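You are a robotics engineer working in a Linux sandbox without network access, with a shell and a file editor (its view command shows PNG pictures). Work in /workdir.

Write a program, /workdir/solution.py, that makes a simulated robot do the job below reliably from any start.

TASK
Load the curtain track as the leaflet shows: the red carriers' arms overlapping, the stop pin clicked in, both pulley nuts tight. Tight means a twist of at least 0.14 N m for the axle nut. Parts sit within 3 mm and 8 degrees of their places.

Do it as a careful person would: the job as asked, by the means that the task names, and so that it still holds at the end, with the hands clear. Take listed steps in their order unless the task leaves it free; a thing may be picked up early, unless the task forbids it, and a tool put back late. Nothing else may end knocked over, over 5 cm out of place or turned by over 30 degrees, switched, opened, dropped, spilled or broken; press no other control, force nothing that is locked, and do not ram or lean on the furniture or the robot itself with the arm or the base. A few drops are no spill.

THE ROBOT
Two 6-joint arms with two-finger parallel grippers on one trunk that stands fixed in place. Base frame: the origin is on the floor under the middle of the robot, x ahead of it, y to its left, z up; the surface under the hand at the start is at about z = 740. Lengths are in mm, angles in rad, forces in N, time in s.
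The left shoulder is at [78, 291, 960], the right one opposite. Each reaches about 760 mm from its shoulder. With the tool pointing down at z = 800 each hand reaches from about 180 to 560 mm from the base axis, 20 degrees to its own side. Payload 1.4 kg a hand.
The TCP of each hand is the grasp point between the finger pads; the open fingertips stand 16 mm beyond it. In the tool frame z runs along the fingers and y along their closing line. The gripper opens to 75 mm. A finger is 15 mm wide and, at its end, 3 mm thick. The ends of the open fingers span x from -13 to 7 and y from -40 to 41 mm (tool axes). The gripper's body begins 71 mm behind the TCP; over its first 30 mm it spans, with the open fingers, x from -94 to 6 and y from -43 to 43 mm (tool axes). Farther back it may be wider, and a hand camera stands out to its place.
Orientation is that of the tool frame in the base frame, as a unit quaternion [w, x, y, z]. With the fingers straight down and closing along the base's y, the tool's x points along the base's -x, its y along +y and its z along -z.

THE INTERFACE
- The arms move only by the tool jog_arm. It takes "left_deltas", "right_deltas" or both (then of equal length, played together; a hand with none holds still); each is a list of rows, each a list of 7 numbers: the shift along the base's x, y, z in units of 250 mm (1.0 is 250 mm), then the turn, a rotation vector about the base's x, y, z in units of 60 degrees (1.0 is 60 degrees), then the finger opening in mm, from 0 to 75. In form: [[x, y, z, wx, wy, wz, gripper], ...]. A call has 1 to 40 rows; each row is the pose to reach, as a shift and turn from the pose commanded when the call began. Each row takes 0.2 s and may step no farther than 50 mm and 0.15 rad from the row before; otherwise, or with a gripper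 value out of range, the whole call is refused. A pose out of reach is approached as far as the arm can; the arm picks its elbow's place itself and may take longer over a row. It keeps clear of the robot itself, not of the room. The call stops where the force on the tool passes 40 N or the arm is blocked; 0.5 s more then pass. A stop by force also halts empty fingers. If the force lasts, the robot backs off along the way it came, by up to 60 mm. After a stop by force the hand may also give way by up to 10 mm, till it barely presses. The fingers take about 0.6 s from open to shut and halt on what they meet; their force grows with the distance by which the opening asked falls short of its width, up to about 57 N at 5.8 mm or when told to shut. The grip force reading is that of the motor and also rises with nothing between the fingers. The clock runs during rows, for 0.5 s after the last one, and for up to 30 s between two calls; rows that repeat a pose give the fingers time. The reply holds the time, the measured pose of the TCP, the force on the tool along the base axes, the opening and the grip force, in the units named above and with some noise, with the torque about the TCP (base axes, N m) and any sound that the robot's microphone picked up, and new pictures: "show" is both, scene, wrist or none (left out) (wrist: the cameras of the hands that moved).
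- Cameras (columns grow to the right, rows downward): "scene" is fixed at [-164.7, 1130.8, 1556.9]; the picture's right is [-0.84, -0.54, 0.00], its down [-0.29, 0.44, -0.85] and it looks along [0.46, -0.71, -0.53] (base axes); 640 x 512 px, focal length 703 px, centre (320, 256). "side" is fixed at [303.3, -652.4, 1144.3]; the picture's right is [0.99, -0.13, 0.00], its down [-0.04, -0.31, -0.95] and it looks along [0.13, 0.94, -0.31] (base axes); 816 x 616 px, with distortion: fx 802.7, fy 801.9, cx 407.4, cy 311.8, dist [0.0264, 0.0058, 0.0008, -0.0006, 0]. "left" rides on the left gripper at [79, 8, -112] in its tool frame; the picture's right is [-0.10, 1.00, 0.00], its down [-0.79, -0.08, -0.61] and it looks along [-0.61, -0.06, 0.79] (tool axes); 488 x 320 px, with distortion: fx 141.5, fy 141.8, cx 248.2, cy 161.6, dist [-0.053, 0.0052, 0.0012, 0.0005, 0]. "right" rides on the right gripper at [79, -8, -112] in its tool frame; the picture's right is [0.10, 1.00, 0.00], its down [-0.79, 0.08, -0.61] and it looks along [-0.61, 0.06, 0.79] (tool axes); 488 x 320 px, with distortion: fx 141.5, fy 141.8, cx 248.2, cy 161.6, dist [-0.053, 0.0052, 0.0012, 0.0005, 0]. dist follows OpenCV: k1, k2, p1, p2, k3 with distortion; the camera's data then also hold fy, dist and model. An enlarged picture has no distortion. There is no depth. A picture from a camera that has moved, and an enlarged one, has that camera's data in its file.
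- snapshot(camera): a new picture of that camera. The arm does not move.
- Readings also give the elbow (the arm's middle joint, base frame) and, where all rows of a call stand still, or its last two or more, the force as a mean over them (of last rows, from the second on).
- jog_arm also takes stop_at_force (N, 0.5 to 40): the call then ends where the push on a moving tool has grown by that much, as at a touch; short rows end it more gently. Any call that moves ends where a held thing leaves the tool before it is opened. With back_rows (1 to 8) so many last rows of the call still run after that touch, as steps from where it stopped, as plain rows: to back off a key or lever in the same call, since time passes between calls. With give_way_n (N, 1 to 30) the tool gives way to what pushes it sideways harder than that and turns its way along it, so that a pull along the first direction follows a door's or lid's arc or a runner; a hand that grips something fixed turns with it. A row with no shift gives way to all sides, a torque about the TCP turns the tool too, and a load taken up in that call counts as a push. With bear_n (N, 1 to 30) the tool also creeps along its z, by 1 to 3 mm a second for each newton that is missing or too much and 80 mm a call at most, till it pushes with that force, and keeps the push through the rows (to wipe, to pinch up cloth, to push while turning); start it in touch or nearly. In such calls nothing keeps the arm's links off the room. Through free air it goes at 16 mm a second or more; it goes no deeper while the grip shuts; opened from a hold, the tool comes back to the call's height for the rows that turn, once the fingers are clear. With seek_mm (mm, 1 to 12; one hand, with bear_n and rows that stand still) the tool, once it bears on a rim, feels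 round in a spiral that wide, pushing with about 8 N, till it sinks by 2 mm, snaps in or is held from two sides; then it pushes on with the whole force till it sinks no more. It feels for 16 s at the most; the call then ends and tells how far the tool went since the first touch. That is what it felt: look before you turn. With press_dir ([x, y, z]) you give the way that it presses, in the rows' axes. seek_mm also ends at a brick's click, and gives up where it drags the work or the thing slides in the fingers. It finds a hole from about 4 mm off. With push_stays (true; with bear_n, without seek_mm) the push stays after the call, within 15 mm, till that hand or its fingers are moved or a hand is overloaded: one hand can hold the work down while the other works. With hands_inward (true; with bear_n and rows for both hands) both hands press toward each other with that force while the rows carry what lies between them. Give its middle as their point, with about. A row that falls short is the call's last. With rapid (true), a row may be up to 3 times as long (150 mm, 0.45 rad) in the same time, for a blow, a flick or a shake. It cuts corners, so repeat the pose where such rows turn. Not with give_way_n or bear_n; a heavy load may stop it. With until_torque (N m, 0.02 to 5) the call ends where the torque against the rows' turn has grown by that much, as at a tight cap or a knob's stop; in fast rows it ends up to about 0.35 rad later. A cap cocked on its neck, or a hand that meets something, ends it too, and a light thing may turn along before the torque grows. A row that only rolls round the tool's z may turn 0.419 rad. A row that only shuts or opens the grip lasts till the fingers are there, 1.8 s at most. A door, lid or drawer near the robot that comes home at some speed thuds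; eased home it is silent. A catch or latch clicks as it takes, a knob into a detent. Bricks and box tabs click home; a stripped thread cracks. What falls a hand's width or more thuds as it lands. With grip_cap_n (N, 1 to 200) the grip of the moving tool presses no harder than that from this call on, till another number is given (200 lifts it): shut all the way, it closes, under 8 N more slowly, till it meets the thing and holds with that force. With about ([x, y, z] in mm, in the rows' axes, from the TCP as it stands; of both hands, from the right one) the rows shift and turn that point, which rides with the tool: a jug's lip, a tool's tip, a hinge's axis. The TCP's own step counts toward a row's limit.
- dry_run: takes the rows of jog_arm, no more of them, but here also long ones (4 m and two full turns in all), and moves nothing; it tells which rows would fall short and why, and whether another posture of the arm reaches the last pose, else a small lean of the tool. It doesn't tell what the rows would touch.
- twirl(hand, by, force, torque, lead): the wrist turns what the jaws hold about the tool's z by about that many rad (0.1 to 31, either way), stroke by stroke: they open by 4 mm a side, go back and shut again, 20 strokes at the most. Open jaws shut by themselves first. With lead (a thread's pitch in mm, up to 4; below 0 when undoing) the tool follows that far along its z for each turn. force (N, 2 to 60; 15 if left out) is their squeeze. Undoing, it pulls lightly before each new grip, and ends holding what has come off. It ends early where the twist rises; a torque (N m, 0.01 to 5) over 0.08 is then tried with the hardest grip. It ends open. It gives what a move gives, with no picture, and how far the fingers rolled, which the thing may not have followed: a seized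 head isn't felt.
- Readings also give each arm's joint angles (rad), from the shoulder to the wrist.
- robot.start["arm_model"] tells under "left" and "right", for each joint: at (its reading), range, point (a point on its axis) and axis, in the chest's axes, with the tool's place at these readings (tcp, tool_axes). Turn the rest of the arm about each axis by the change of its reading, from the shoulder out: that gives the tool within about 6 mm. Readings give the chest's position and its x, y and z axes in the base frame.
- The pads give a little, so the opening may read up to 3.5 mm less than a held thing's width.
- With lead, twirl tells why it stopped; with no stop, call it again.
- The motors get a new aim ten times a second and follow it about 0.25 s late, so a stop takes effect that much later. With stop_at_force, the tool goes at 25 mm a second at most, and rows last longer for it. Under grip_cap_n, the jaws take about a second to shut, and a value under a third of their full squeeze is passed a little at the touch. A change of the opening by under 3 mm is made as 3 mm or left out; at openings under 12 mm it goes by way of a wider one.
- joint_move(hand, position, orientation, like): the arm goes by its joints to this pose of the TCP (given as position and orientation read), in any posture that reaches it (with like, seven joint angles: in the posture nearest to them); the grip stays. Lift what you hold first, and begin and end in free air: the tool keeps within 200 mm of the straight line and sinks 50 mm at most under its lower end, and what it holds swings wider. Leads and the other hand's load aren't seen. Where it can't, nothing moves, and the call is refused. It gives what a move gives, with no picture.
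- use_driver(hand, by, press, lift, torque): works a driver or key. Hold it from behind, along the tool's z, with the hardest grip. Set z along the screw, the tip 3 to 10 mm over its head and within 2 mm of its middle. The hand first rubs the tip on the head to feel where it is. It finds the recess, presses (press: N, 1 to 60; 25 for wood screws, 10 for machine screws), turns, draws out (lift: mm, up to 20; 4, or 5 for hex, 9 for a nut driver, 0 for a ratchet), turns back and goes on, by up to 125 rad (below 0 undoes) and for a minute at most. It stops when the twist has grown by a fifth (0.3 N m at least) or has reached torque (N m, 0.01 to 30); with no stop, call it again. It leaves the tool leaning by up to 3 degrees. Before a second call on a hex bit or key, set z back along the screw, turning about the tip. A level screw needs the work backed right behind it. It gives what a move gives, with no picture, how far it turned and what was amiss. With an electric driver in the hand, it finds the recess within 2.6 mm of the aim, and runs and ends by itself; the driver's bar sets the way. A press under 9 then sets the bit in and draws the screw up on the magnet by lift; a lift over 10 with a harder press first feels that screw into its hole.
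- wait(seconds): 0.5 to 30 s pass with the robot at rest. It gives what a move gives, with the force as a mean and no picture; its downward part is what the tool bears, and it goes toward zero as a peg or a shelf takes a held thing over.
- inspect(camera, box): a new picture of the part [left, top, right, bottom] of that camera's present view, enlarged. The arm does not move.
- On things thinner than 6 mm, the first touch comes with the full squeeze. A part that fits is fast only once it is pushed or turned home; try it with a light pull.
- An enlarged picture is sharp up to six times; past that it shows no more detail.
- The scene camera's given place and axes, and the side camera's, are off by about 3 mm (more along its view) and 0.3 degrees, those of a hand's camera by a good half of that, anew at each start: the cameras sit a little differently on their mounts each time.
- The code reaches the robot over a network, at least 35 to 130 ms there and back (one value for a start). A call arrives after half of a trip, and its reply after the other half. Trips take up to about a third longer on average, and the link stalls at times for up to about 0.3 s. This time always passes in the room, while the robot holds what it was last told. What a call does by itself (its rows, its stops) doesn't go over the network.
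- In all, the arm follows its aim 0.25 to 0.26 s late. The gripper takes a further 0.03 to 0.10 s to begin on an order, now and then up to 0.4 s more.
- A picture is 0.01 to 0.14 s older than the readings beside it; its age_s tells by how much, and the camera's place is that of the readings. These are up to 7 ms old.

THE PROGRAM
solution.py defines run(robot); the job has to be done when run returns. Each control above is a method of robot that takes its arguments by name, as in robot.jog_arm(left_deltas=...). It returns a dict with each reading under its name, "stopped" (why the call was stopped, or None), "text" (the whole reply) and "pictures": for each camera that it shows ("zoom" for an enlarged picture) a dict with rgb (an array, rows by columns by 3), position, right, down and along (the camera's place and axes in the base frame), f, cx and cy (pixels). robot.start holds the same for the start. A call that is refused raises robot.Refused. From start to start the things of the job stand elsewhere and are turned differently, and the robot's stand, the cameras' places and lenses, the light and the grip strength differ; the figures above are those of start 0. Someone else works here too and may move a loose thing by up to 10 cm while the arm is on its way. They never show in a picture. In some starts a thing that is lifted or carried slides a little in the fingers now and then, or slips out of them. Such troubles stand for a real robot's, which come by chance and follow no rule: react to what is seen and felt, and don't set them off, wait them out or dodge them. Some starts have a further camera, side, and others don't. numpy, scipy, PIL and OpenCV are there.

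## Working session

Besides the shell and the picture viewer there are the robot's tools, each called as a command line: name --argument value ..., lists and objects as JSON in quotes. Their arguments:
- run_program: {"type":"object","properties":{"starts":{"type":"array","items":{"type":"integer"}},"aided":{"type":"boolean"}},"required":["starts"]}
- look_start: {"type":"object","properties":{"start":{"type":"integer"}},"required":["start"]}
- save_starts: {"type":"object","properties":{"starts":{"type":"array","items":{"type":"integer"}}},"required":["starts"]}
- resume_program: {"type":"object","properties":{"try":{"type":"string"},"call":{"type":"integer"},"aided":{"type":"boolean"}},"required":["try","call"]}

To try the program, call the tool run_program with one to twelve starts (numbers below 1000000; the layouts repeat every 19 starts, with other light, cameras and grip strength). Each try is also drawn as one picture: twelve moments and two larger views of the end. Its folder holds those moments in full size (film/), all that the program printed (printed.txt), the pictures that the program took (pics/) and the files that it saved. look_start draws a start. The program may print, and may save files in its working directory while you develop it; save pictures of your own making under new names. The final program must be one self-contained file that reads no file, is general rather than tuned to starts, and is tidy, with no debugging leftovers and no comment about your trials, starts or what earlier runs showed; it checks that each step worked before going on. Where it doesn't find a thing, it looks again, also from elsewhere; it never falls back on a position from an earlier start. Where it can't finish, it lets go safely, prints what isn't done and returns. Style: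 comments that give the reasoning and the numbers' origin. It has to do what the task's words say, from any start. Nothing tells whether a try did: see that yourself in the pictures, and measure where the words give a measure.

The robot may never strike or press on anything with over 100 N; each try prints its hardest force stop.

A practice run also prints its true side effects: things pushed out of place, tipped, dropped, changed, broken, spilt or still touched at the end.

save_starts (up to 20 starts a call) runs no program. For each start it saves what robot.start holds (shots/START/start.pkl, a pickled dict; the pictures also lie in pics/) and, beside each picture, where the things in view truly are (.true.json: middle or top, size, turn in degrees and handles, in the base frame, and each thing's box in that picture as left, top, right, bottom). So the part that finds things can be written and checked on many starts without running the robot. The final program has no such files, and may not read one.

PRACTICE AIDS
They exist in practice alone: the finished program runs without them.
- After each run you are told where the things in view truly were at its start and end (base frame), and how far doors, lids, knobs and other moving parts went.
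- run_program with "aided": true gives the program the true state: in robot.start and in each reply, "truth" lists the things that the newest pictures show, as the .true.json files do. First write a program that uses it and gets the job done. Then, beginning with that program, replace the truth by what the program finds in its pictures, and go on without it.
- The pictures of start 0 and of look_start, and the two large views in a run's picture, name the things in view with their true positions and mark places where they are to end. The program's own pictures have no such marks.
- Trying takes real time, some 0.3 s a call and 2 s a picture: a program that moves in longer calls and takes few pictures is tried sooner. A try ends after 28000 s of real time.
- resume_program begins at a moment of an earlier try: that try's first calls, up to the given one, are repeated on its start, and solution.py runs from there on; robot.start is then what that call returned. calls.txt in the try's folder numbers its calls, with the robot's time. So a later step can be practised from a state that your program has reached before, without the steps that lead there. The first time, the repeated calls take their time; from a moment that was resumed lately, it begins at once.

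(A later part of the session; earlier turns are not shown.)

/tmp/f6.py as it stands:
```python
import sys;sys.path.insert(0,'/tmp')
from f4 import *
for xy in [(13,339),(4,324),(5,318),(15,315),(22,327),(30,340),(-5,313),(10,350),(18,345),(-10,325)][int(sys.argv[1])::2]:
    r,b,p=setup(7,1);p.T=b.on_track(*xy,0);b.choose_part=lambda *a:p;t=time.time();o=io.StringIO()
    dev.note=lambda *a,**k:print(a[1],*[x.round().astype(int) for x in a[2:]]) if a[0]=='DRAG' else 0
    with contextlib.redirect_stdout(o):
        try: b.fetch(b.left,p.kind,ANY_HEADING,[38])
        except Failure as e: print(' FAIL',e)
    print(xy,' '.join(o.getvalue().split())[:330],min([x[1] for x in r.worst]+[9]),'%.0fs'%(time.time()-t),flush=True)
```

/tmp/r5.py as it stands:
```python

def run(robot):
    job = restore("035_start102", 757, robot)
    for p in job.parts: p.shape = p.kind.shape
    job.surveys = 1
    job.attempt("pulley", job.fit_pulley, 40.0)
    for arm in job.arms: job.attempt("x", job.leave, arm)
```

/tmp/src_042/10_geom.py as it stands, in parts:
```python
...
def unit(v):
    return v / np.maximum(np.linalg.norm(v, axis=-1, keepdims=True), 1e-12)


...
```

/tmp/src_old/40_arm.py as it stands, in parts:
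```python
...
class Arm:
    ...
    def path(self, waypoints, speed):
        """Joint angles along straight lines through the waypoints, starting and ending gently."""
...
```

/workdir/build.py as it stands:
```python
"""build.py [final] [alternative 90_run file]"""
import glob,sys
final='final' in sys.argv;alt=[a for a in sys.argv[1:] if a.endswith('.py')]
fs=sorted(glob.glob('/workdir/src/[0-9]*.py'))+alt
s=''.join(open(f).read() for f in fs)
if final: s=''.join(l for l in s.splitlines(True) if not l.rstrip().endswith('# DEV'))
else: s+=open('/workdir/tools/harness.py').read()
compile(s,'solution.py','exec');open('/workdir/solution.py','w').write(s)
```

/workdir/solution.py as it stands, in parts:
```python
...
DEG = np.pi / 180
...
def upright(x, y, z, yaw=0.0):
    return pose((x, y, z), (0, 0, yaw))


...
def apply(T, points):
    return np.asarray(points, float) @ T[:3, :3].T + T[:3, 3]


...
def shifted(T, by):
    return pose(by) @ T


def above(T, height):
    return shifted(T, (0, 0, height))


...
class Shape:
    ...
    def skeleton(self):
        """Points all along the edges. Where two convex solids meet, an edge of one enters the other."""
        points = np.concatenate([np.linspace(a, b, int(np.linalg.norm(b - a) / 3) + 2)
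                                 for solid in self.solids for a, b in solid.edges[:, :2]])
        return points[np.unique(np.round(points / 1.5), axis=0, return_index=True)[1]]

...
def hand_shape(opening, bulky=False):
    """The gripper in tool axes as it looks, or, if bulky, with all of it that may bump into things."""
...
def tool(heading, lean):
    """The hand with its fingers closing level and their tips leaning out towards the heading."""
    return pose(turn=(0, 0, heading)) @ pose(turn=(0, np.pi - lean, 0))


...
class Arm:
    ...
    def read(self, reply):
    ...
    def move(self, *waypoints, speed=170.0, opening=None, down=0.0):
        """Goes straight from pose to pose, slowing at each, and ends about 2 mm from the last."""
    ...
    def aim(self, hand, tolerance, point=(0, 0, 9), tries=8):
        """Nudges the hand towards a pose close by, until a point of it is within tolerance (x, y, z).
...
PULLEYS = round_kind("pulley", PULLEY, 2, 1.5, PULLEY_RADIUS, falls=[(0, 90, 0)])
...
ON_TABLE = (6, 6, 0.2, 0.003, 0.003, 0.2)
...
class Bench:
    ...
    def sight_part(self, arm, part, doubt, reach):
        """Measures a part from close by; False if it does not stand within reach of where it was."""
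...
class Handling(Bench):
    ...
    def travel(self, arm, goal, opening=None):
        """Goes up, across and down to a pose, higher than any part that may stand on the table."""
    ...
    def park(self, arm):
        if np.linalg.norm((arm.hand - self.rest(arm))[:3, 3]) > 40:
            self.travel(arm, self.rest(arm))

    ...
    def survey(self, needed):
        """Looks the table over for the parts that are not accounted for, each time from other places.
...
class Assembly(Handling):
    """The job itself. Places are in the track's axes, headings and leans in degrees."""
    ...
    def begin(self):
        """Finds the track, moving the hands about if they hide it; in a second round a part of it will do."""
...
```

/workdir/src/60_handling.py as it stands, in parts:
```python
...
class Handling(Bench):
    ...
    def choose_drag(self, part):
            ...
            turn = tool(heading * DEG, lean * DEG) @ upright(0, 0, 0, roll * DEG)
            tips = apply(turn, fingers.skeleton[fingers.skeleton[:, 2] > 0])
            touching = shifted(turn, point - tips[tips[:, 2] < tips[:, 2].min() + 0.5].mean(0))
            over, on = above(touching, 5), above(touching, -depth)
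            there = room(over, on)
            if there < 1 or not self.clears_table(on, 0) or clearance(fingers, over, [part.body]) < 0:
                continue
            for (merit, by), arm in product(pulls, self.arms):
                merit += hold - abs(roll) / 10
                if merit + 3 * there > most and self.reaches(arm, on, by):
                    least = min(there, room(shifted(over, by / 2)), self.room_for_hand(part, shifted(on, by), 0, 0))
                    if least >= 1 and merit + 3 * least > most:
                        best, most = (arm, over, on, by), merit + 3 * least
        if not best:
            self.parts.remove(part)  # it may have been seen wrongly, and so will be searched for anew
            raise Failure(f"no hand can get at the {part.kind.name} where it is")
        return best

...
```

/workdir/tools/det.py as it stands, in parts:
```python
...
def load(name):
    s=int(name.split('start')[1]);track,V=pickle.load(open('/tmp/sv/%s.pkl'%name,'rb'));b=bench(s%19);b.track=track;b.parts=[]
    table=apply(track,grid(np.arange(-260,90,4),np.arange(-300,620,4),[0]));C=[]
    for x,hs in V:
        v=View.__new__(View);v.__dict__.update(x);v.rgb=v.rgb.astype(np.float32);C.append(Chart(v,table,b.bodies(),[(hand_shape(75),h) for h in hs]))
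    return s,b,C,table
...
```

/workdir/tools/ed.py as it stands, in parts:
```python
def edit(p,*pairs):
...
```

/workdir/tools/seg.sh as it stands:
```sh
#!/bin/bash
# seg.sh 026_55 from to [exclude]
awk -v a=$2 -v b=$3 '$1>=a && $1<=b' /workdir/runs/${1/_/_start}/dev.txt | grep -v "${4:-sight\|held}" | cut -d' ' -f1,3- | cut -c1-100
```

```bash
cd /workdir && grep "DRAG" -A200 runs/044_start102/dev.txt | grep -v "sight\|fingers" | cut -c1-130 | head -90
```

```text
792 866s DRAG left [-32.0 0.1 23.9] [8.7 0.0 -5.0] [-0.0 10.0 -0.0] [-30.7 0.0 0.0] 
793 891s   move 18 [1.5 -2.6 -0.3] [-0.5 0.7 1.7] 
795 891s part [-1.2 0.8 -0.3 -0.0 0.1 1.6] 0.70 199 #12
796 896s   move 15 [1.2 1.7 0.4] [-1.4 -0.4 0.6] 
797 897s   aim 1 [-0.6 0.4 -1.5] [0.1 0.8 -0.9] 
798 898s   move 3 [-7.8 0.4 -13.3] [-0.9 0.0 1.3] 
799 900s   move 8 [-8.5 -4.0 -13.1] [1.5 0.6 -1.0] 
800 902s   move 5 [0.2 -0.1 1.2] [0.0 0.3 -1.4] 
803 903s part [31.7 1.4 -0.0 -0.0 0.0 -0.8] 0.73 140 #14
803 903s DRAG left [-30.5 7.6 23.9] [8.7 0.0 -5.0] [-0.0 10.0 -0.0] [-30.7 0.0 0.0] 
804 930s   move 5 [1.5 -0.1 1.3] [-0.4 0.2 -1.1] 
805 932s   move 6 [1.5 -0.0 -1.2] [0.1 0.5 0.9] 
807 932s part [0.4 -0.1 -0.2 -0.0 0.1 2.5] 0.70 194 #16
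808 936s   move 14 [1.0 1.7 1.1] [-0.6 -0.8 0.4] 
810 938s   aim 2 [0.4 0.6 0.2] [-0.6 0.5 -0.6] 
811 939s   move 3 [-7.3 -0.5 -13.2] [0.8 -0.7 -0.5] 
812 941s   move 8 [-8.5 -3.8 -13.7] [1.0 0.6 -0.1] 
813 943s   move 5 [0.5 -0.2 1.4] [1.4 0.0 -0.2] 
816 944s part [32.5 0.2 0.0 -0.0 0.0 0.6] 0.71 136 #18
816 944s DRAG left [-30.5 7.6 23.9] [8.7 0.0 -5.0] [-0.0 10.0 -0.0] [-30.7 0.0 0.0] 
817 976s   move 5 [-0.2 -0.2 0.5] [0.5 -0.3 -0.3] 
818 978s   move 6 [0.7 -1.2 -1.1] [-1.8 -0.2 1.0] 
820 978s part [0.2 -0.2 -0.2 -0.0 0.1 1.2] 0.73 197 #20
821 983s   move 14 [0.9 2.3 0.9] [-0.6 0.8 0.6] 
824 985s   aim 3 [0.3 0.0 -0.4] [0.0 0.4 -1.4] 
825 987s   move 3 [-7.2 -0.2 -13.4] [0.5 1.2 1.0] 
826 989s   move 8 [-8.5 -3.9 -14.0] [1.4 0.8 -1.2] 
827 990s   move 5 [1.1 -0.1 0.7] [0.6 -0.8 -1.9] 
830 992s part [33.0 -0.8 0.1 -0.0 0.0 -1.5] 0.70 135 #22
830 992s DRAG left [-30.5 7.6 23.9] [8.7 0.0 -5.0] [-0.0 10.0 -0.0] [-30.7 0.0 0.0] 
831 1021s   move 5 [0.9 -0.3 1.0] [-0.9 0.2 -1.3] 
832 1024s   move 6 [0.8 -0.9 -1.1] [-0.8 -0.7 -0.6] 
834 1024s part [0.1 -0.1 -0.2 -0.0 0.0 1.8] 0.72 196 #24
835 1028s   move 14 [0.2 1.4 0.5] [-0.6 0.9 1.0] 
836 1029s   aim 1 [0.8 0.4 0.8] [-0.2 0.3 0.1] 
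837 1030s   move 3 [-1.5 0.9 -2.4] [0.1 0.0 1.6] 
838 1032s   move 9 [-9.9 -3.6 -14.7] [1.6 -0.4 0.6] 
839 1034s   move 5 [0.4 0.1 1.2] [0.8 0.7 -1.8] 
842 1035s part [33.4 -1.4 0.1 -0.0 0.1 -2.6] 0.72 136 #26
842 1035s DRAG left [-30.5 7.6 24.0] [8.7 0.0 -5.0] [-0.0 10.0 -0.0] [-30.7 0.0 0.0] 
843 1067s   move 5 [-0.5 0.1 -0.8] [1.1 0.5 -1.0] 
844 1069s   move 6 [0.6 -0.2 0.5] [-1.0 0.2 -0.7] 
846 1069s part [0.2 -0.0 -0.2 -0.0 0.0 0.5] 0.70 193 #28
847 1074s   move 15 [0.8 2.3 0.7] [0.1 0.3 0.6] 
848 1074s   aim 1 [0.6 0.3 -0.1] [-0.3 0.2 0.2] 
849 1076s   move 3 [-1.4 0.7 -1.9] [-0.7 0.2 3.0] 
850 1078s   move 9 [-8.8 -3.6 -14.5] [0.6 -0.3 1.0] 
851 1080s   move 5 [1.1 -0.2 1.2] [-0.2 0.2 -0.9] 
854 1081s part [32.6 0.1 0.1 -0.0 0.0 0.6] 0.70 133 #30
854 1081s DRAG left [-6.4 28.7 23.8] [6.1 -6.1 -5.0] [-7.1 -7.1 -0.0] [15.3 26.6 0.0] 
855 1113s   move 6 [-0.2 0.1 1.7] [0.3 0.6 -0.8] 
856 1119s   move 27 [-0.7 -1.8 -1.4] [-2.2 -1.3 0.9] 
858 1119s part [0.6 -0.2 -0.1 -0.0 0.0 -0.2] 0.71 168 #32
859 1124s   move 14 [-0.1 2.1 0.1] [1.3 0.5 -1.2] 
861 1126s   aim 2 [-0.9 0.3 -1.2] [-1.1 -0.8 0.2] 
862 1127s   move 3 [-0.3 2.7 -1.7] [0.4 1.0 -0.4] 
863 1129s   move 9 [-6.8 -3.8 -14.8] [-2.3 -1.2 0.1] 
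864 1131s   move 5 [-0.8 -0.7 -1.7] [1.3 0.6 -1.4] 
867 1132s part [-6.9 -17.4 -0.2 -0.0 0.0 0.5] 0.64 138 #34
867 1132s FAILURE the pulley cannot be gripped as it has to be 
869 1135s DRAG left [-6.4 28.7 23.8] [6.1 -6.1 -5.0] [-7.1 -7.1 -0.0] [15.3 26.6 0.0] 
870 1162s   move 5 [0.1 0.4 -3.0] [-0.3 0.0 -1.0] 
871 1165s   move 6 [1.9 -0.2 -1.1] [-3.7 -2.1 0.0] 
873 1165s part [0.2 -0.1 -0.1 -0.0 -0.0 0.1] 0.69 167 #36
874 1170s   move 14 [-1.3 1.7 -0.4] [1.8 1.3 -1.3] 
875 1171s   aim 1 [-0.1 0.6 0.9] [-1.1 -0.3 0.3] 
876 1172s   move 3 [-1.6 1.5 -1.9] [-1.0 -0.4 1.5] 
877 1174s   move 9 [-5.6 -3.4 -14.0] [-2.9 -1.4 1.3] 
878 1176s   move 5 [-2.2 -1.5 -2.0] [1.5 1.0 -1.7] 
881 1178s part [-8.3 -17.5 -0.2 -0.0 0.0 -2.0] 0.65 136 #38
881 1178s DRAG left [-6.4 28.7 23.8] [6.1 -6.1 -5.0] [-7.1 -7.1 -0.0] [15.3 26.6 0.0] 
882 1210s   move 5 [-0.6 -0.2 -3.2] [-1.1 -1.5 0.0] 
883 1212s   move 6 [2.7 -0.2 2.1] [-2.7 -2.2 1.1] 
885 1212s part [0.1 -0.1 -0.1 -0.0 -0.0 0.6] 0.73 166 #40
886 1217s   move 15 [-1.0 1.8 0.1] [1.1 1.3 -0.7] 
888 1218s   aim 2 [0.7 0.9 -1.7] [1.6 -0.3 0.8] 
889 1220s   move 3 [-1.6 1.8 -2.0] [0.0 0.1 0.9] 
890 1222s   move 9 [-5.2 -4.0 -14.3] [-2.8 -1.5 0.5] 
891 1224s   move 5 [-1.7 -1.0 -2.4] [1.2 -0.5 -0.4] 
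894 1225s part [-8.9 -17.4 -0.2 -0.0 0.0 -0.8] 0.65 136 #42
894 1225s DRAG left [-6.4 28.7 23.8] [6.1 -6.1 -5.0] [-7.1 -7.1 -0.0] [15.3 26.6 0.0] 
895 1257s   move 5 [0.5 0.4 -2.0] [1.4 0.5 0.3] 
896 1259s   move 6 [1.8 -0.9 4.2] [1.1 -0.6 0.5] 
898 1259s part [0.1 -0.2 -0.1 -0.0 -0.0 1.5] 0.67 161 #44
899 1264s   move 15 [-0.2 1.3 0.2] [1.6 1.1 0.3] 
900 1264s   aim 1 [-0.6 0.9 -0.8] [-0.4 0.2 -0.1] 
901 1266s   move 3 [-1.3 1.9 -1.2] [-0.4 -0.1 1.3] 
902 1268s   move 9 [-2.8 -5.8 -1.0] [-3.7 -2.7 3.6] 
903 1270s   move 5 [0.2 -0.1 -0.4] [2.4 1.0 -0.4] 
906 1271s part [1.2 -1.5 -0.1 -0.0 0.0 -1.0] 0.74 133 #46
```

```bash
cd /workdir && grep "^894.*DRAG" -A200 runs/044_start102/dev.txt | grep  "DRAG\|part\|move 3\|move [89]\|TAKE\|FAIL" | cut -c1-130 | head -40; grep -h -A12 DRAG runs/0{38,39,40,41,42}*/dev.txt | grep "DRAG\|part\|move 3\|move [89]" | cut -c1-110 | head -70
```

```text
894 1225s DRAG left [-6.4 28.7 23.8] [6.1 -6.1 -5.0] [-7.1 -7.1 -0.0] [15.3 26.6 0.0] 
898 1259s part [0.1 -0.2 -0.1 -0.0 -0.0 1.5] 0.67 161 #44
901 1266s   move 3 [-1.3 1.9 -1.2] [-0.4 -0.1 1.3] 
902 1268s   move 9 [-2.8 -5.8 -1.0] [-3.7 -2.7 3.6] 
906 1271s part [1.2 -1.5 -0.1 -0.0 0.0 -1.0] 0.74 133 #46
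906 1271s DRAG left [-9.6 21.9 23.8] [7.5 -4.3 -5.0] [-5.0 -8.7 -0.0] [15.3 26.6 0.0] 
908 1305s   move 8 [-0.6 -0.8 1.9] [-2.9 -0.5 2.1] 
910 1305s part [0.1 -0.2 -0.1 -0.0 0.0 1.9] 0.67 162 #48
913 1312s   move 3 [-1.2 2.3 -1.4] [-0.6 -0.3 1.4] 
914 1314s   move 9 [-7.3 -5.2 -15.1] [-1.9 -0.9 1.0] 
918 1318s part [-5.7 -16.5 -0.2 -0.0 0.0 -0.9] 0.73 131 #50
918 1318s DRAG left [-4.0 20.5 28.8] [5.0 -5.0 -7.1] [-5.0 5.0 -7.1] [15.3 26.6 0.0] 
922 1351s part [0.5 -0.4 -0.2 0.1 -0.0 -1.2] 0.68 246 #52
925 1358s   move 3 [-0.4 2.9 -0.4] [1.5 0.5 0.6] 
926 1361s   move 9 [-9.3 -7.5 -13.9] [-3.1 -2.5 0.9] 
930 1364s part [-1.7 -14.0 -0.1 0.0 0.0 1.1] 0.70 149 #54
930 1364s DRAG left [-4.0 20.5 28.8] [5.0 -5.0 -7.1] [-5.0 5.0 -7.1] [0.0 30.7 0.0] 
931 1393s   move 3 [2.0 1.0 -1.2] [1.6 -0.2 0.7] 
934 1395s part [0.1 -0.5 -0.0 0.1 -0.1 -1.3] 0.72 261 #56
936 1401s   move 3 [-2.4 1.0 -1.3] [-2.9 -1.8 2.2] 
937 1404s   move 9 [-7.8 -6.1 -13.9] [-2.0 -0.9 0.6] 
941 1407s part [4.7 -21.1 0.0 -0.0 -0.0 0.1] 0.74 140 #58
941 1407s FAILURE the pulley cannot be gripped as it has to be 
943 1409s DRAG left [5.4 11.4 23.8] [7.5 -4.3 -5.0] [-5.0 -8.7 -0.0] [0.0 30.7 0.0] 
947 1443s part [-0.1 -0.8 -0.1 -0.0 0.0 1.4] 0.73 143 #60
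950 1450s   move 3 [-1.5 1.4 -1.8] [-1.2 -0.1 1.3] 
951 1452s   move 9 [-1.3 -6.3 -2.2] [-1.3 -1.3 1.8] 
955 1456s part [1.5 0.2 -0.1 -0.0 0.1 -0.2] 0.73 119 #62
955 1456s DRAG left [-4.0 4.0 24.8] [5.0 -5.0 -7.1] [-5.0 5.0 -7.1] [0.0 30.7 0.0] 
959 1488s part [0.4 0.2 0.1 0.1 -0.1 -0.1] 0.78 243 #64
962 1495s   move 3 [-2.3 1.4 -1.5] [-1.1 0.4 2.7] 
963 1497s   move 9 [-1.4 -7.2 -2.5] [-3.6 -2.3 3.1] 
967 1500s part [-0.2 2.0 -0.1 0.0 0.0 0.9] 0.79 153 #66
967 1500s TAKE left pulley [623.7 447.9 738.9] 5.68 -0.15 9.00 3.88 
968 1514s   move 3 [-0.1 0.2 0.3] [3.4 1.8 -0.1] 
971 1516s part [-0.1 -0.0 -0.3 -0.0 0.1 -0.9] 0.88 220 #68
976 1520s part [0.2 0.2 0.2 -0.2 -0.2 1.3] 0.63 343 #69
990 1538s TAKE left pulley [508.6 443.4 740.0] 45.85 5.96 16.00 6.00 
991 1540s   move 3 [1.5 0.5 1.7] [-0.1 0.4 0.2] 
994 1542s part [-0.3 0.1 -0.7 -0.0 0.2 0.1] 0.85 212 #75
850 864s DRAG left [-18.4 19.3 28.8] [6.1 -3.5 -7.1] [15.3 26.6 0.0] 
852 897s   move 9 [-1.0 -3.7 -3.3] [-2.9 -0.6 -0.2] 
854 897s part [-0.7 1.0 -0.6 -0.0 0.2 -3.4] 0.76 240 #2
856 903s   move 3 [-3.1 1.4 -2.4] [-0.7 0.1 -0.2] 
861 909s part [2.6 -15.5 -0.2 0.0 0.1 1.1] 0.86 156 #4
861 909s DRAG left [-18.4 19.3 28.9] [6.1 -3.5 -7.1] [15.3 26.6 0.0] 
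865 942s part [0.5 -0.9 -0.3 -0.1 0.0 0.8] 0.77 238 #6
868 949s   move 3 [-4.7 1.1 -6.1] [-0.6 0.1 0.8] 
873 954s part [2.1 -16.8 -0.2 0.0 0.1 -0.0] 0.85 154 #8
873 954s DRAG left [-17.5 20.5 28.9] [5.0 -5.0 -7.1] [0.0 30.7 0.0] 
877 988s part [0.8 -1.2 -0.2 0.0 -0.1 -2.4] 0.78 245 #10
879 994s   move 3 [-3.2 -0.3 -1.1] [-1.7 -0.9 0.7] 
880 996s   move 9 [-5.2 -3.8 -9.5] [-1.8 -1.4 1.1] 
884 999s part [9.1 -1.5 -0.1 0.0 0.0 0.8] 0.83 155 #12
850 864s DRAG left [-10.0 19.0 28.8] [5.0 -5.0 -7.1] [0.0 30.7 0.0] 
854 889s part [-0.5 1.2 -0.5 -0.1 -0.1 -2.1] 0.73 258 #2
859 897s   move 3 [-3.0 1.3 -1.7] [-3.0 -1.3 1.7] 
860 899s   move 9 [0.4 -4.2 -1.4] [0.5 -0.3 3.4] 
864 902s part [4.0 -0.3 -0.3 0.0 0.1 -1.4] 0.83 144 #4
801 823s DRAG left [-18.4 11.8 28.8] [6.1 -3.5 -7.1] [15.3 26.6 0.0] 
803 846s   move 9 [0.1 -1.2 -1.1] [-2.2 -0.9 1.9] 
805 846s part [0.5 1.7 -0.6 -0.0 0.2 -2.3] 0.64 236 #366
807 852s   move 3 [-2.5 1.4 -0.7] [-0.9 0.6 1.0] 
808 854s   move 9 [-0.9 -4.9 -1.2] [-3.9 -1.6 4.4] 
812 857s part [7.7 0.8 -0.3 -0.0 0.1 1.3] 0.74 148 #368
```

```bash
cd /workdir && python - <<'E'
import sys;sys.path.insert(0,'tools')
from ed import edit
edit('src/60_handling.py',
("""                merit += hold - abs(roll) / 10
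""","""                # Drawn towards the edge on which the fingers press, a part tips up and they slip off.
                merit += hold - abs(roll) / 10 - max(0, (point - part.T[:3, 3]) @ unit(by))
"""))
E
python build.py; export OMP_NUM_THREADS=1; 
(timeout 570 python /tmp/f6.py 0 > /tmp/o0 & timeout 570 python /tmp/f6.py 1 > /tmp/o1; wait); cat /tmp/o0 /tmp/o1
```

```text
(13, 339) drag [590. 384.5] left [-32 0 24] [ 9 0 -5] [ 0 10 0] [-15 27 0] -> [577.72 405.75] drag [577.72 405.75] left [-26 -6 24] [ 9 0 -5] [ 0 -10 0] [ 0 31 0] -> [577.72 430.3 ] pass_on pulley [577.72 430.3 ] 0 -> [496.98 435.49] -0.2 93s
(5, 318) drag [582. 363.5] left [-25 -9 24] [ 9 0 -5] [ 0 -10 0] [-15 27 0] -> [569.72 384.76] drag [569.72 384.76] left [-17 15 24] [ 9 0 -5] [ 0 -10 0] [-31 0 0] -> [545.18 384.75] -0.2 107s
(22, 327) drag [599. 372.5] FAIL no hand can get at the pulley where it is 9 32s
(-5, 313) drag [572. 358.5] left [-26 -3 24] [ 8 -2 -5] [ -3 -10 0] [-15 27 0] -> [559.72 379.76] drag [559.72 379.76] left [-17 -12 24] [ 8 -2 -5] [ -3 -10 0] [-27 15 0] -> [538.46 392.02] -0.2 113s
(18, 345) drag [595. 390.5] left [ 6 24 24] [ 6 -6 -5] [-7 -7 0] [-15 27 0] -> [582.72 411.75] drag [582.72 411.75] left [ 5 13 29] [ 7 -2 -7] [-7 2 -7] [-15 27 0] -> [570.44 433.01] -0.2 79s
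(4, 324) drag [581. 369.5] left [-25 -9 24] [ 9 0 -5] [ 0 -10 0] [-15 27 0] -> [568.72 390.76] pass_on pulley [568.72 390.76] 0 -> [497. 385.5] -0.2 91s
(15, 315) drag [592. 360.5] left [-32 0 24] [ 9 0 -5] [ 0 -10 0] [-15 27 0] -> [579.72 381.76] drag [579.72 381.76] left [-26 -6 24] [ 9 0 -5] [ 0 -10 0] [-15 27 0] -> [567.45 403.01] -1.1 103s
(30, 340) drag [607. 385.5] left [ 1 21 24] [ 6 -6 -5] [-7 -7 0] [ 0 31 0] -> [607. 410.05] drag [607. 410.05] left [ 7 2 24] [ 6 -6 -5] [-7 -7 0] [ 0 31 0] -> [607. 434.6] pass_on pulley [607. 434.6] 0 -> [496.98 435.49] -0.2 88s
(10, 350) drag [587. 395.5] left [-32 0 24] [ 9 0 -5] [ 0 -10 0] [ 0 31 0] -> [586.99 420.05] drag [586.99 420.05] left [-3 5 25] [ 4 -6 -7] [-4 6 -7] [-15 27 0] -> [574.72 441.3 ] -4.1 67s
(-10, 325) drag [567. 370.5] left [-24 -6 24] [ 8 -2 -5] [ -3 -10 0] [-27 15 0] -> [545.74 382.77] -0.2 57s
```

```bash
cd /workdir && python build.py /tmp/r5.py && python -c "
import ast;ast.parse(open('solution.py').read())"
```

```text
(no output)
```

resume_program --try "035_start102" --call 757

```text
start 102: the program ran to its end; ended at 1607 s after 308 calls; force stops 3, the hardest at 53 N; side effects: none; picture: runs/045_start102/film.png
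truly, at the start (base frame, mm): curtain glider middle [414.0, 141.0, 767.0], turned -109.0 degrees; curtain glider middle [367.0, 59.0, 767.0], turned -86.0 degrees; curtain glider middle [528.0, 19.0, 767.0], turned -118.0 degrees; curtain glider middle [466.0, -156.0, 767.0], turned -72.0 degrees; master carrier middle [533.0, 238.0, 767.0], turned -122.0 degrees; master carrier middle [430.0, 247.0, 767.0], turned 92.0 degrees; curtain glider middle [508.0, 158.0, 767.0], turned -67.0 degrees; curtain glider middle [419.0, 74.0, 767.0], turned -91.0 degrees; curtain glider middle [491.0, 74.0, 767.0], turned -66.0 degrees; curtain glider middle [564.0, -60.0, 767.0], turned -60.0 degrees; cord pulley middle [510.0, 388.0, 747.0], turned -82.0 degrees; cord pulley middle [497.0, 530.0, 747.0], turned -73.0 degrees; stop pin middle [602.0, -130.0, 763.0], turned -90.0 degrees; axle nut middle [424.0, 370.0, 747.0], turned -152.0 degrees; axle nut middle [400.0, 424.0, 747.0], turned 171.0 degrees
truly, at the end (base frame, mm): curtain glider middle [577.0, 358.0, 808.0], turned -90.0 degrees; curtain glider middle [578.0, 178.0, 808.0], turned -91.0 degrees; curtain glider middle [577.0, 146.0, 808.0], turned -91.0 degrees; curtain glider middle [577.0, 84.0, 808.0], turned -91.0 degrees; master carrier middle [577.0, 247.0, 808.0], turned -90.0 degrees; master carrier middle [577.0, 227.0, 808.0], turned 90.0 degrees; curtain glider middle [576.0, 389.0, 808.0], turned -91.0 degrees; curtain glider middle [578.0, 297.0, 808.0], turned -90.0 degrees; curtain glider middle [577.0, 327.0, 808.0], turned -90.0 degrees; curtain glider middle [576.0, 115.0, 808.0], turned -91.0 degrees; cord pulley middle [629.0, 84.0, 788.0], turned -54.0 degrees; cord pulley middle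 [629.0, 375.0, 788.0], turned -100.0 degrees; stop pin middle [577.0, 66.0, 793.0], turned -33.0 degrees; axle nut middle [424.0, 370.0, 747.0], turned -152.0 degrees; axle nut middle [400.0, 424.0, 747.0], turned 171.0 degrees
pulley: a pulley is no longer where it was
pulley: the left arm was stopped: stopped in row 10 (left hand): the force on the tool passed its limit at 43 N (the readings are from after the stop); the commanded pose is now the measured one
pulley: the left arm was stopped: stopped in row 1 (left hand): the force on the tool passed its limit at 44 N (the readings are from after the stop); the commanded pose is now the measured one
pulley: the left arm was stopped: stopped in row 5 (left hand): the force on the tool passed its limit at 53 N (the readings are from after the stop); the commanded pose is now the measured one
pulley: the pulley cannot be gripped as it has to be
```

```bash
cd /workdir && grep "DRAG" -A300 runs/045_start102/dev.txt | grep  "DRAG\|part\|move 3\|move [89]\|TAKE\|FAIL" | cut -c1-130 | head -50
```

```text
792 865s DRAG left [-30.5 -7.6 23.9] [8.7 0.0 -5.0] [-0.0 -10.0 -0.0] [-15.3 26.6 0.0] 
795 900s part [-1.3 -0.4 -0.2 -0.0 0.1 0.1] 0.66 197 #12
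810 921s part [22.3 -16.2 -0.1 -0.0 -0.0 0.1] 0.11 154 #14
810 921s FAILURE a pulley is no longer where it was 
833 961s   move 8 [-0.5 -0.9 -2.7] [0.6 0.4 0.0] 
844 969s DRAG left [-32.0 0.1 23.9] [8.7 0.0 -5.0] [-0.0 10.0 -0.0] [-15.3 26.6 0.0] 
847 991s part [0.4 -2.5 -4.6 -0.1 0.4 -0.7] 0.76 172 #25
849 995s FAILURE the left arm was stopped: stopped in row 10 (left hand): the force on the tool passed its limit at 43 N (the read
852 998s DRAG left [-32.0 0.1 23.9] [8.7 0.0 -5.0] [-0.0 10.0 -0.0] [-26.6 15.3 0.0] 
853 1016s   move 3 [0.7 0.3 -0.2] [0.7 -0.1 0.0] 
856 1018s part [-2.2 3.0 -0.3 -0.1 0.1 1.4] 0.79 173 #27
858 1024s   move 3 [-8.0 -0.2 -13.5] [-0.3 -0.2 0.7] 
859 1026s   move 9 [-8.3 -4.4 -14.7] [0.0 -0.3 0.0] 
863 1029s part [28.0 -10.2 -0.1 -0.0 0.1 -1.6] 0.74 132 #29
863 1029s DRAG left [-32.0 0.1 23.9] [8.7 0.0 -5.0] [-0.0 10.0 -0.0] [-15.3 26.6 0.0] 
867 1054s part [1.5 -1.0 -2.0 -0.0 0.1 -0.1] 0.78 173 #30
872 1063s FAILURE the left arm was stopped: stopped in row 1 (left hand): the force on the tool passed its limit at 44 N (the read
875 1065s DRAG left [-32.0 0.1 23.9] [8.7 0.0 -5.0] [-0.0 10.0 -0.0] [-15.3 26.6 0.0] 
879 1089s part [-1.7 1.1 -0.1 -0.0 0.0 -2.6] 0.79 149 #32
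882 1095s   move 3 [-1.2 0.8 -1.7] [-1.4 0.7 2.8] 
883 1097s   move 9 [-7.4 -7.6 -14.4] [0.2 -0.9 0.4] 
887 1100s part [19.5 -14.9 -0.0 -0.0 0.0 -1.6] 0.73 137 #34
887 1100s DRAG left [-30.1 10.5 23.9] [8.4 -2.2 -5.0] [2.6 9.7 -0.0] [0.0 30.7 0.0] 
889 1125s   move 8 [2.5 -1.0 4.0] [0.0 -0.8 1.1] 
891 1125s part [0.9 -1.0 -1.8 -0.0 0.1 0.8] 0.84 120 #35
894 1131s   move 3 [-0.3 1.9 -0.1] [-0.7 0.2 1.7] 
895 1134s   move 9 [-7.6 -13.0 -12.8] [0.8 -1.4 1.6] 
899 1141s part [7.1 -13.3 -0.1 -0.0 0.0 -0.0] 0.79 138 #37
899 1141s DRAG left [-30.5 7.6 23.9] [8.7 0.0 -5.0] [-0.0 10.0 -0.0] [-15.3 26.6 0.0] 
901 1164s FAILURE the left arm was stopped: stopped in row 5 (left hand): the force on the tool passed its limit at 53 N (the read
903 1166s DRAG left [-30.5 7.6 23.9] [8.7 0.0 -5.0] [-0.0 10.0 -0.0] [-15.3 26.6 0.0] 
907 1188s part [1.2 -0.0 0.4 0.0 -0.1 -2.2] 0.69 142 #38
910 1194s   move 3 [-1.4 1.1 -2.0] [-0.9 0.3 3.2] 
911 1196s   move 9 [-7.7 -8.5 -14.2] [1.0 -0.8 0.4] 
915 1200s part [19.9 -13.1 -0.0 -0.0 0.0 0.2] 0.74 136 #40
915 1200s DRAG left [-9.4 28.7 23.9] [6.1 -6.1 -5.0] [-7.1 -7.1 -0.0] [-26.6 15.3 0.0] 
919 1228s part [-0.0 -0.5 -0.3 -0.0 0.2 -1.0] 0.71 198 #42
921 1233s   move 3 [-1.2 1.9 -2.0] [-1.2 -0.8 1.8] 
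922 1236s   move 9 [-5.3 -6.0 -14.7] [0.9 0.1 -0.3] 
926 1239s part [18.6 -5.5 -0.0 -0.0 0.1 0.2] 0.76 146 #44
926 1239s DRAG left [-26.0 5.9 24.0] [8.7 0.0 -5.0] [-0.0 -10.0 -0.0] [0.0 30.7 0.0] 
930 1271s part [0.1 -0.3 -0.2 -0.0 0.1 2.1] 0.64 213 #46
933 1277s   move 3 [-0.4 1.5 -0.8] [-0.2 -0.2 2.3] 
934 1280s   move 9 [-8.1 -6.9 -13.5] [-1.0 -1.3 1.7] 
938 1287s part [10.2 -16.7 -0.2 -0.1 0.1 1.8] 0.76 169 #48
938 1287s DRAG left [-26.0 5.9 24.0] [8.7 0.0 -5.0] [-0.0 -10.0 -0.0] [0.0 30.7 0.0] 
942 1314s part [-0.0 3.7 -0.1 0.0 0.0 -1.6] 0.69 202 #50
945 1320s   move 3 [-0.7 0.9 -1.4] [-0.5 -0.2 1.5] 
946 1323s   move 9 [-0.5 -2.5 -1.2] [-1.2 -0.3 2.5] 
950 1326s part [2.5 -0.6 -0.0 0.0 -0.0 -1.2] 0.74 146 #52
```

```bash
cd /workdir && tools/seg.sh 045_102 792 810 | cut -c1-130; echo; tools/seg.sh 045_102 844 853 | cut -c1-130; echo;  tools/seg.sh 045_102 863 875 | cut -c1-130; echo; tools/seg.sh 045_102 899 903 | cut -c1-130; python - <<'E'
import pickle
L=pickle.load(open('/workdir/runs/045_start102/log.pkl','rb'))
for i,(n,k,r) in enumerate(L):
    if isinstance(r,dict) and r.get('stopped'): print(757+i,len(k['left_deltas']),r['left_joint angles'],r['left_contact_force'],r['left_wrist_torque'],L[i-1][2].get('left_joint angles'),r['left_position'])
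E
```

```text
792 spot 6 [599.7 391.7 739.0] -2.78 0.14 2.25 0.75 
792 DRAG left [-30.5 -7.6 23.9] [8.7 0.0 -5.0] [-0.0 -10.0 -0.0] [-15.3 26.6 0.0] 
793   move 18 [6.9 0.5 14.7] [-4.0 0.2 3.5] 
795 part [-1.3 -0.4 -0.2 -0.0 0.1 0.1] 0.66 197 #12
796   move 19 [-6.8 23.9 29.6] [-35.1 6.1 19.8] 
804   aim 7 [-10.1 26.4 35.9] [-8.4 1.2 6.1] 
805   move 14 [-18.0 25.6 15.1] [-1.8 -0.2 0.2] 
806   move 6 [-19.6 20.7 9.3] [-0.4 0.1 0.5] 
807   move 5 [-8.3 27.3 29.6] [0.5 0.0 -0.9] 
808   fingers 64.00 63.70 
810 part [22.3 -16.2 -0.1 -0.0 -0.0 0.1] 0.11 154 #14
810 FAILURE a pulley is no longer where it was 

844 spot 6 [599.7 391.8 739.0] 1.79 0.11 1.92 0.77 
844 DRAG left [-32.0 0.1 23.9] [8.7 0.0 -5.0] [-0.0 10.0 -0.0] [-15.3 26.6 0.0] 
845   move 18 [3.1 -2.0 12.4] [-13.7 -3.0 7.9] 
847 part [0.4 -2.5 -4.6 -0.1 0.4 -0.7] 0.76 172 #25
848 TEXT stopped in row 10 (left hand): the force on the tool passed its limit at 43 N (the readings
849 FAILURE the left arm was stopped: stopped in row 10 (left hand): the force on the tool passed it
851   fingers 8.10 8.20 
852 DRAG left [-32.0 0.1 23.9] [8.7 0.0 -5.0] [-0.0 10.0 -0.0] [-26.6 15.3 0.0] 
853   move 3 [0.7 0.3 -0.2] [0.7 -0.1 0.0] 

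863 part [28.0 -10.2 -0.1 -0.0 0.1 -1.6] 0.74 132 #29
863 DRAG left [-32.0 0.1 23.9] [8.7 0.0 -5.0] [-0.0 10.0 -0.0] [-15.3 26.6 0.0] 
864   move 5 [-0.2 -0.1 1.2] [0.3 0.1 -1.2] 
865   move 6 [9.1 1.2 14.8] [-4.6 -1.7 3.6] 
867 part [1.5 -1.0 -2.0 -0.0 0.1 -0.1] 0.78 173 #30
868   move 19 [-6.8 24.6 30.0] [-26.4 -3.4 17.1] 
871 TEXT stopped in row 1 (left hand): the force on the tool passed its limit at 44 N (the readings 
872 FAILURE the left arm was stopped: stopped in row 1 (left hand): the force on the tool passed its
874   fingers 18.60 18.60 
875 DRAG left [-32.0 0.1 23.9] [8.7 0.0 -5.0] [-0.0 10.0 -0.0] [-15.3 26.6 0.0] 

899 part [7.1 -13.3 -0.1 -0.0 0.0 -0.0] 0.79 138 #37
899 DRAG left [-30.5 7.6 23.9] [8.7 0.0 -5.0] [-0.0 10.0 -0.0] [-15.3 26.6 0.0] 
900 TEXT stopped in row 5 (left hand): the force on the tool passed its limit at 53 N (the readings 
901 FAILURE the left arm was stopped: stopped in row 5 (left hand): the force on the tool passed its
903 DRAG left [-30.5 7.6 23.9] [8.7 0.0 -5.0] [-0.0 10.0 -0.0] [-15.3 26.6 0.0] 
848 19 [-0.182, 0.819, 0.0, 2.314, -1.133, 1.419, -1.709] [-0.7, 0.2, 0.4] [-0.02, -0.04, 0.01] None [548.6, 407.9, 799.0]
871 1 [-0.126, 0.834, 0.0, 2.283, -1.112, 1.588, -1.682] [-0.9, -0.4, 2.3] [-0.01, 0.05, -0.01] [-0.122, 0.836, 0.0, 2.274, -1.091, 1.58, -1.677] [550.9, 409.1, 797.5]
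900 5 [-0.302, 0.705, 0.0, 2.171, -0.527, 1.121, -1.929] [1.3, -0.3, 1.5] [-0.05, 0.18, 0.02] None [544.2, 414.0, 781.8]
```

View /workdir/runs/045_start102/film.png

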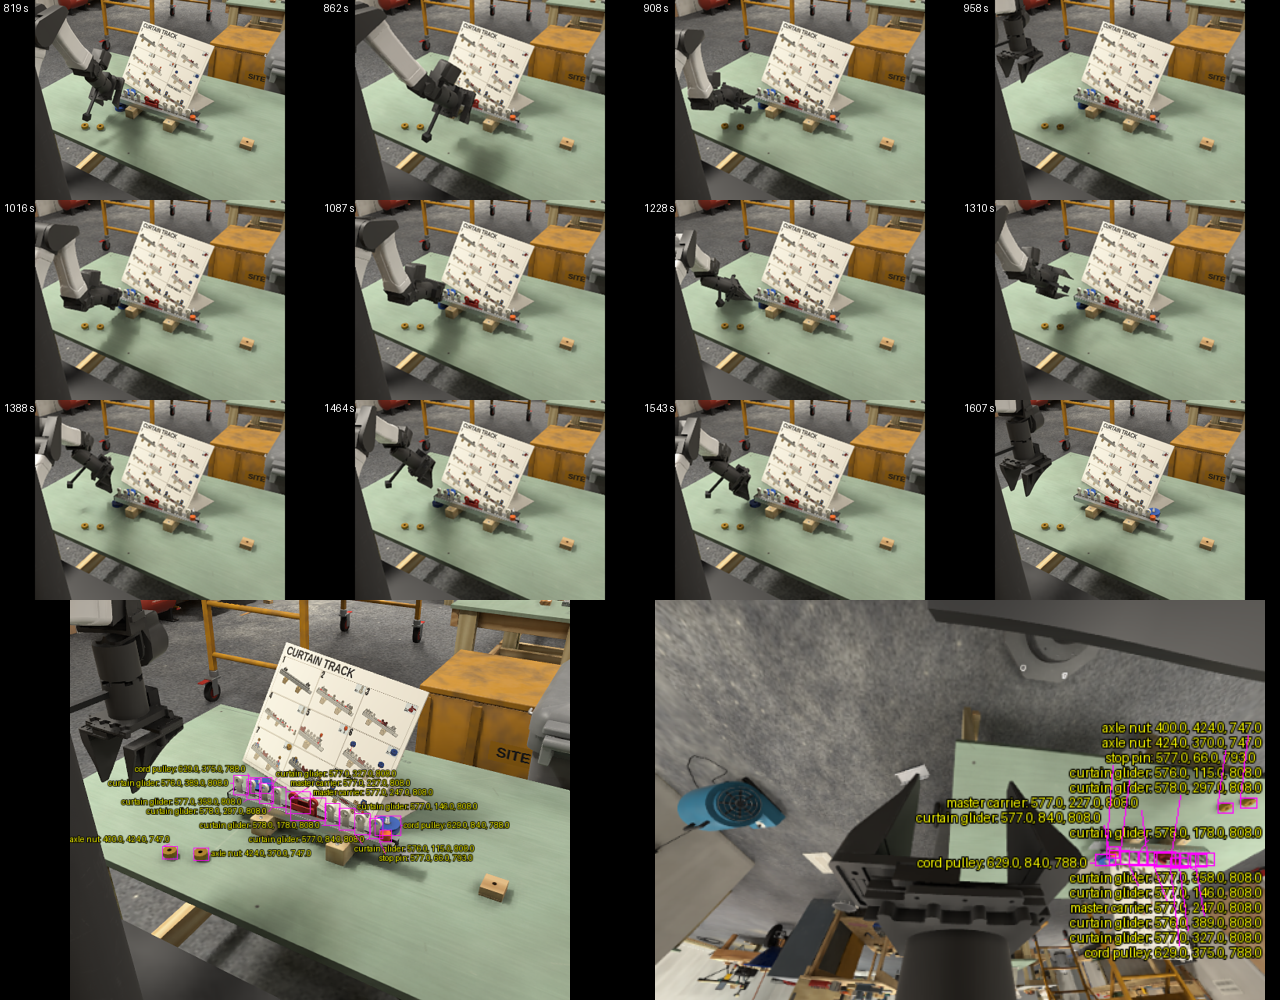

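```bash
cd /workdir && cat > /tmp/r7.py <<'E'

def run(robot):
    job = Assembly(robot)
    job.begin(); job.survey(PULLEYS)
    part = max((p for p in job.parts if p.kind is PULLEYS), key=lambda p: p.T[1, 3])
    arm, fingers = job.left, hand_shape(0, True)
    home = part.T[1, 3]
    for lean, roll, down, r in [(45,0,3,16),(45,0,8,16),(60,-90,3,16),(60,-90,8,16),(60,-75,3,16),(60,-75,8,16),(60,-90,1.5,16),(60,-90,14,16)]:
        for k in range(3):
            turn = tool(0, lean * DEG) @ upright(0, 0, 0, roll * DEG)
            tips = apply(turn, fingers.skeleton[fingers.skeleton[:, 2] > 0])
            def on(): return shifted(turn, part.T[:3, 3] + (2 - r, 0, 14) - tips[tips[:, 2] < tips[:, 2].min() + 0.5].mean(0))
            if k == 0:
                job.travel(arm, above(on(), 35), opening=0)
                job.sight_part(arm, part, ON_TABLE, 20)
            by = np.array([-20, 0, 0]) if k == 1 and part.T[0, 3] > 490 else np.array([0, 20 if part.T[1, 3] < home - 10 else -20, 0])
            o, before = on(), part.T[:3, 3].copy()
            arm.move(above(o, 5), speed=40); arm.aim(above(o, 5), (1.2, 1.2, 2))
            arm.move(o, speed=20, down=down * .7); e1 = (arm.hand - o)[:3, 3]
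            arm.move(shifted(o, by), speed=20, down=down); e2 = (arm.hand - o)[:3, 3]; f = arm.force
            arm.move(above(arm.hand, 35 - min(0, e2[2])), speed=60)
            part.T = shifted(part.T, by / 2)
            ok = job.sight_part(arm, part, ON_TABLE, 20)
            print(lean, roll, down, by[:2], "press", e1.round(), "end", e2.round(), "F", f.round(1), "moved", (part.T[:3, 3] - before)[:2].round(), ok)
    job.park(arm)
E
python build.py /tmp/r7.py && python -c "
import ast;ast.parse(open('solution.py').read())"
```

```text
(no output)
```

run_program --starts '[214]'

```text
start 214: the program ran to its end; ended at 288 s after 221 calls; force stops 0; side effects: none; picture: runs/046_start214/film.png
truly, at the start (base frame, mm): curtain glider middle [413.0, 160.0, 767.0], turned -105.0 degrees; curtain glider middle [362.0, 52.0, 767.0], turned -93.0 degrees; curtain glider middle [535.0, 50.0, 767.0], turned -73.0 degrees; curtain glider middle [454.0, -145.0, 767.0], turned -110.0 degrees; master carrier middle [405.0, 241.0, 767.0], turned -66.0 degrees; master carrier middle [516.0, 256.0, 767.0], turned 63.0 degrees; curtain glider middle [490.0, 142.0, 767.0], turned -101.0 degrees; curtain glider middle [449.0, 69.0, 767.0], turned -78.0 degrees; curtain glider middle [588.0, -48.0, 767.0], turned -79.0 degrees; curtain glider middle [463.0, 17.0, 767.0], turned -95.0 degrees; cord pulley middle [519.0, 374.0, 747.0], turned -110.0 degrees; cord pulley middle [582.0, 515.0, 747.0], turned -72.0 degrees; stop pin middle [602.0, -130.0, 763.0], turned -90.0 degrees; axle nut middle [422.0, 394.0, 747.0], turned -155.0 degrees; axle nut middle [371.0, 454.0, 747.0], turned 148.0 degrees
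truly, at the end (base frame, mm): curtain glider middle [413.0, 160.0, 767.0], turned -105.0 degrees; curtain glider middle [362.0, 52.0, 767.0], turned -93.0 degrees; curtain glider middle [535.0, 50.0, 767.0], turned -73.0 degrees; curtain glider middle [454.0, -145.0, 767.0], turned -110.0 degrees; master carrier middle [405.0, 241.0, 767.0], turned -66.0 degrees; master carrier middle [516.0, 256.0, 767.0], turned 63.0 degrees; curtain glider middle [490.0, 142.0, 767.0], turned -101.0 degrees; curtain glider middle [449.0, 69.0, 767.0], turned -78.0 degrees; curtain glider middle [588.0, -48.0, 767.0], turned -79.0 degrees; curtain glider middle [463.0, 17.0, 767.0], turned -95.0 degrees; cord pulley middle [519.0, 374.0, 747.0], turned -110.0 degrees; cord pulley middle [529.0, 456.0, 747.0], turned -69.0 degrees; stop pin middle [602.0, -130.0, 763.0], turned -90.0 degrees; axle nut middle [422.0, 394.0, 747.0], turned -155.0 degrees; axle nut middle [371.0, 454.0, 747.0], turned 148.0 degrees
45 0 3 [  0 -20] press [-6. -1. -8.] end [-11. -17. -15.] F [-0.1  1.7  0.9] moved [  0. -10.] False
45 0 3 [-20   0] press [ -6.  -4. -10.] end [-30.  -5. -15.] F [ 1.2  1.1 -0.4] moved [-10.   0.] False
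45 0 3 [  0 -20] press [ -8.  -2. -11.] end [-11. -19. -15.] F [1.  2.1 1. ] moved [  0. -10.] False
45 0 8 [ 0 20] press [-13.  -5. -15.] end [-13.  -2. -15.] F [-2.3 -4.2  6. ] moved [ 0. 10.] False
45 0 8 [-20   0] press [-14.  -5. -16.] end [-24.  -6. -16.] F [2.7 1.3 1.3] moved [-10.   0.] False
45 0 8 [  0 -20] press [-15.  -5. -15.] end [-14.  -9. -16.] F [-1.6  2.5  5.7] moved [  0. -10.] False
60 -90 3 [ 0 20] press [ -4.  -3. -10.] end [ -8.  15. -15.] F [-0.6 -0.5  0.7] moved [ 0. 10.] False
60 -90 3 [-20   0] press [ -5.   0. -11.] end [-28.  -3. -15.] F [ 0.7  0.2 -1.3] moved [-10.   0.] False
60 -90 3 [  0 -20] press [-6. -1. -9.] end [ -9. -20. -16.] F [0.1 0.7 0.1] moved [  0. -10.] False
60 -90 8 [ 0 20] press [-10.  -5. -16.] end [-10.  -2. -17.] F [-2.6 -3.3  6.4] moved [ 0. 10.] False
60 -90 8 [-20   0] press [ -8.  -4. -16.] end [-25.  -5. -16.] F [1.4 0.3 1.7] moved [-10.   0.] False
60 -90 8 [  0 -20] press [ -9.  -2. -16.] end [-10.  -5. -16.] F [-1.1  3.3  2.9] moved [  0. -10.] False
60 -75 3 [ 0 20] press [ -7.  -1. -12.] end [ -7.  15. -13.] F [-0.1 -0.3  0.5] moved [ 0. 10.] False
60 -75 3 [-20   0] press [ -6.  -2. -10.] end [-28.  -4. -15.] F [1.9 0.6 0.9] moved [-10.   0.] False
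60 -75 3 [  0 -20] press [-5. -1. -9.] end [ -7. -21. -15.] F [ 0.9  1.  -0.1] moved [  0. -10.] False
60 -75 8 [ 0 20] press [ -8.  -4. -15.] end [ -8.  -0. -16.] F [-1.7 -1.1  4.3] moved [ 0. 10.] False
60 -75 8 [-20   0] press [ -8.  -4. -15.] end [-24.  -4. -15.] F [2.9 0.5 2.3] moved [-10.   0.] False
60 -75 8 [  0 -20] press [ -9.  -2. -15.] end [-11.  -7. -15.] F [-1.4  2.2  3.5] moved [  0. -10.] False
60 -90 1.5 [ 0 20] press [-3. -2. -6.] end [-3. 18. -7.] F [-0.5 -1.1  1. ] moved [ 0. 10.] False
60 -90 1.5 [-20   0] press [-4. -2. -6.] end [-25.  -3.  -8.] F [ 1.4 -0.1 -0.5] moved [-10.   0.] False
60 -90 1.5 [  0 -20] press [-4. -1. -6.] end [ -6. -23.  -9.] F [ 0.7  0.4 -0.1] moved [  0. -10.] False
60 -90 14 [ 0 20] press [-10.  -4. -16.] end [-11.  -1. -16.] F [-1.4 -2.9 10.1] moved [ 0. 10.] False
60 -90 14 [-20   0] press [-10.  -4. -16.] end [-24.  -5. -16.] F [5.  0.8 4.4] moved [-10.   0.] False
60 -90 14 [  0 -20] press [-10.  -5. -16.] end [-11.  -6. -16.] F [-1.4  3.   7.9] moved [  0. -10.] False
```

```bash
cd /workdir && python - <<'E'
s=open('/tmp/r7.py').read()
s=s.replace("""                job.sight_part(arm, part, ON_TABLE, 20)
""","""                while not job.sight_part(arm, part, ON_TABLE, 20):
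                    job.parts.remove(part); job.survey(PULLEYS)
                    part = max((p for p in job.parts if p.kind is PULLEYS), key=lambda p: p.T[1, 3]); home = part.T[1, 3] + 30
                    job.travel(arm, above(on(), 35), opening=0)
""")
open('/tmp/r7.py','w').write(s)
E
python build.py /tmp/r7.py && python -c "
import ast;ast.parse(open('solution.py').read())"
```

```text
(no output)
```

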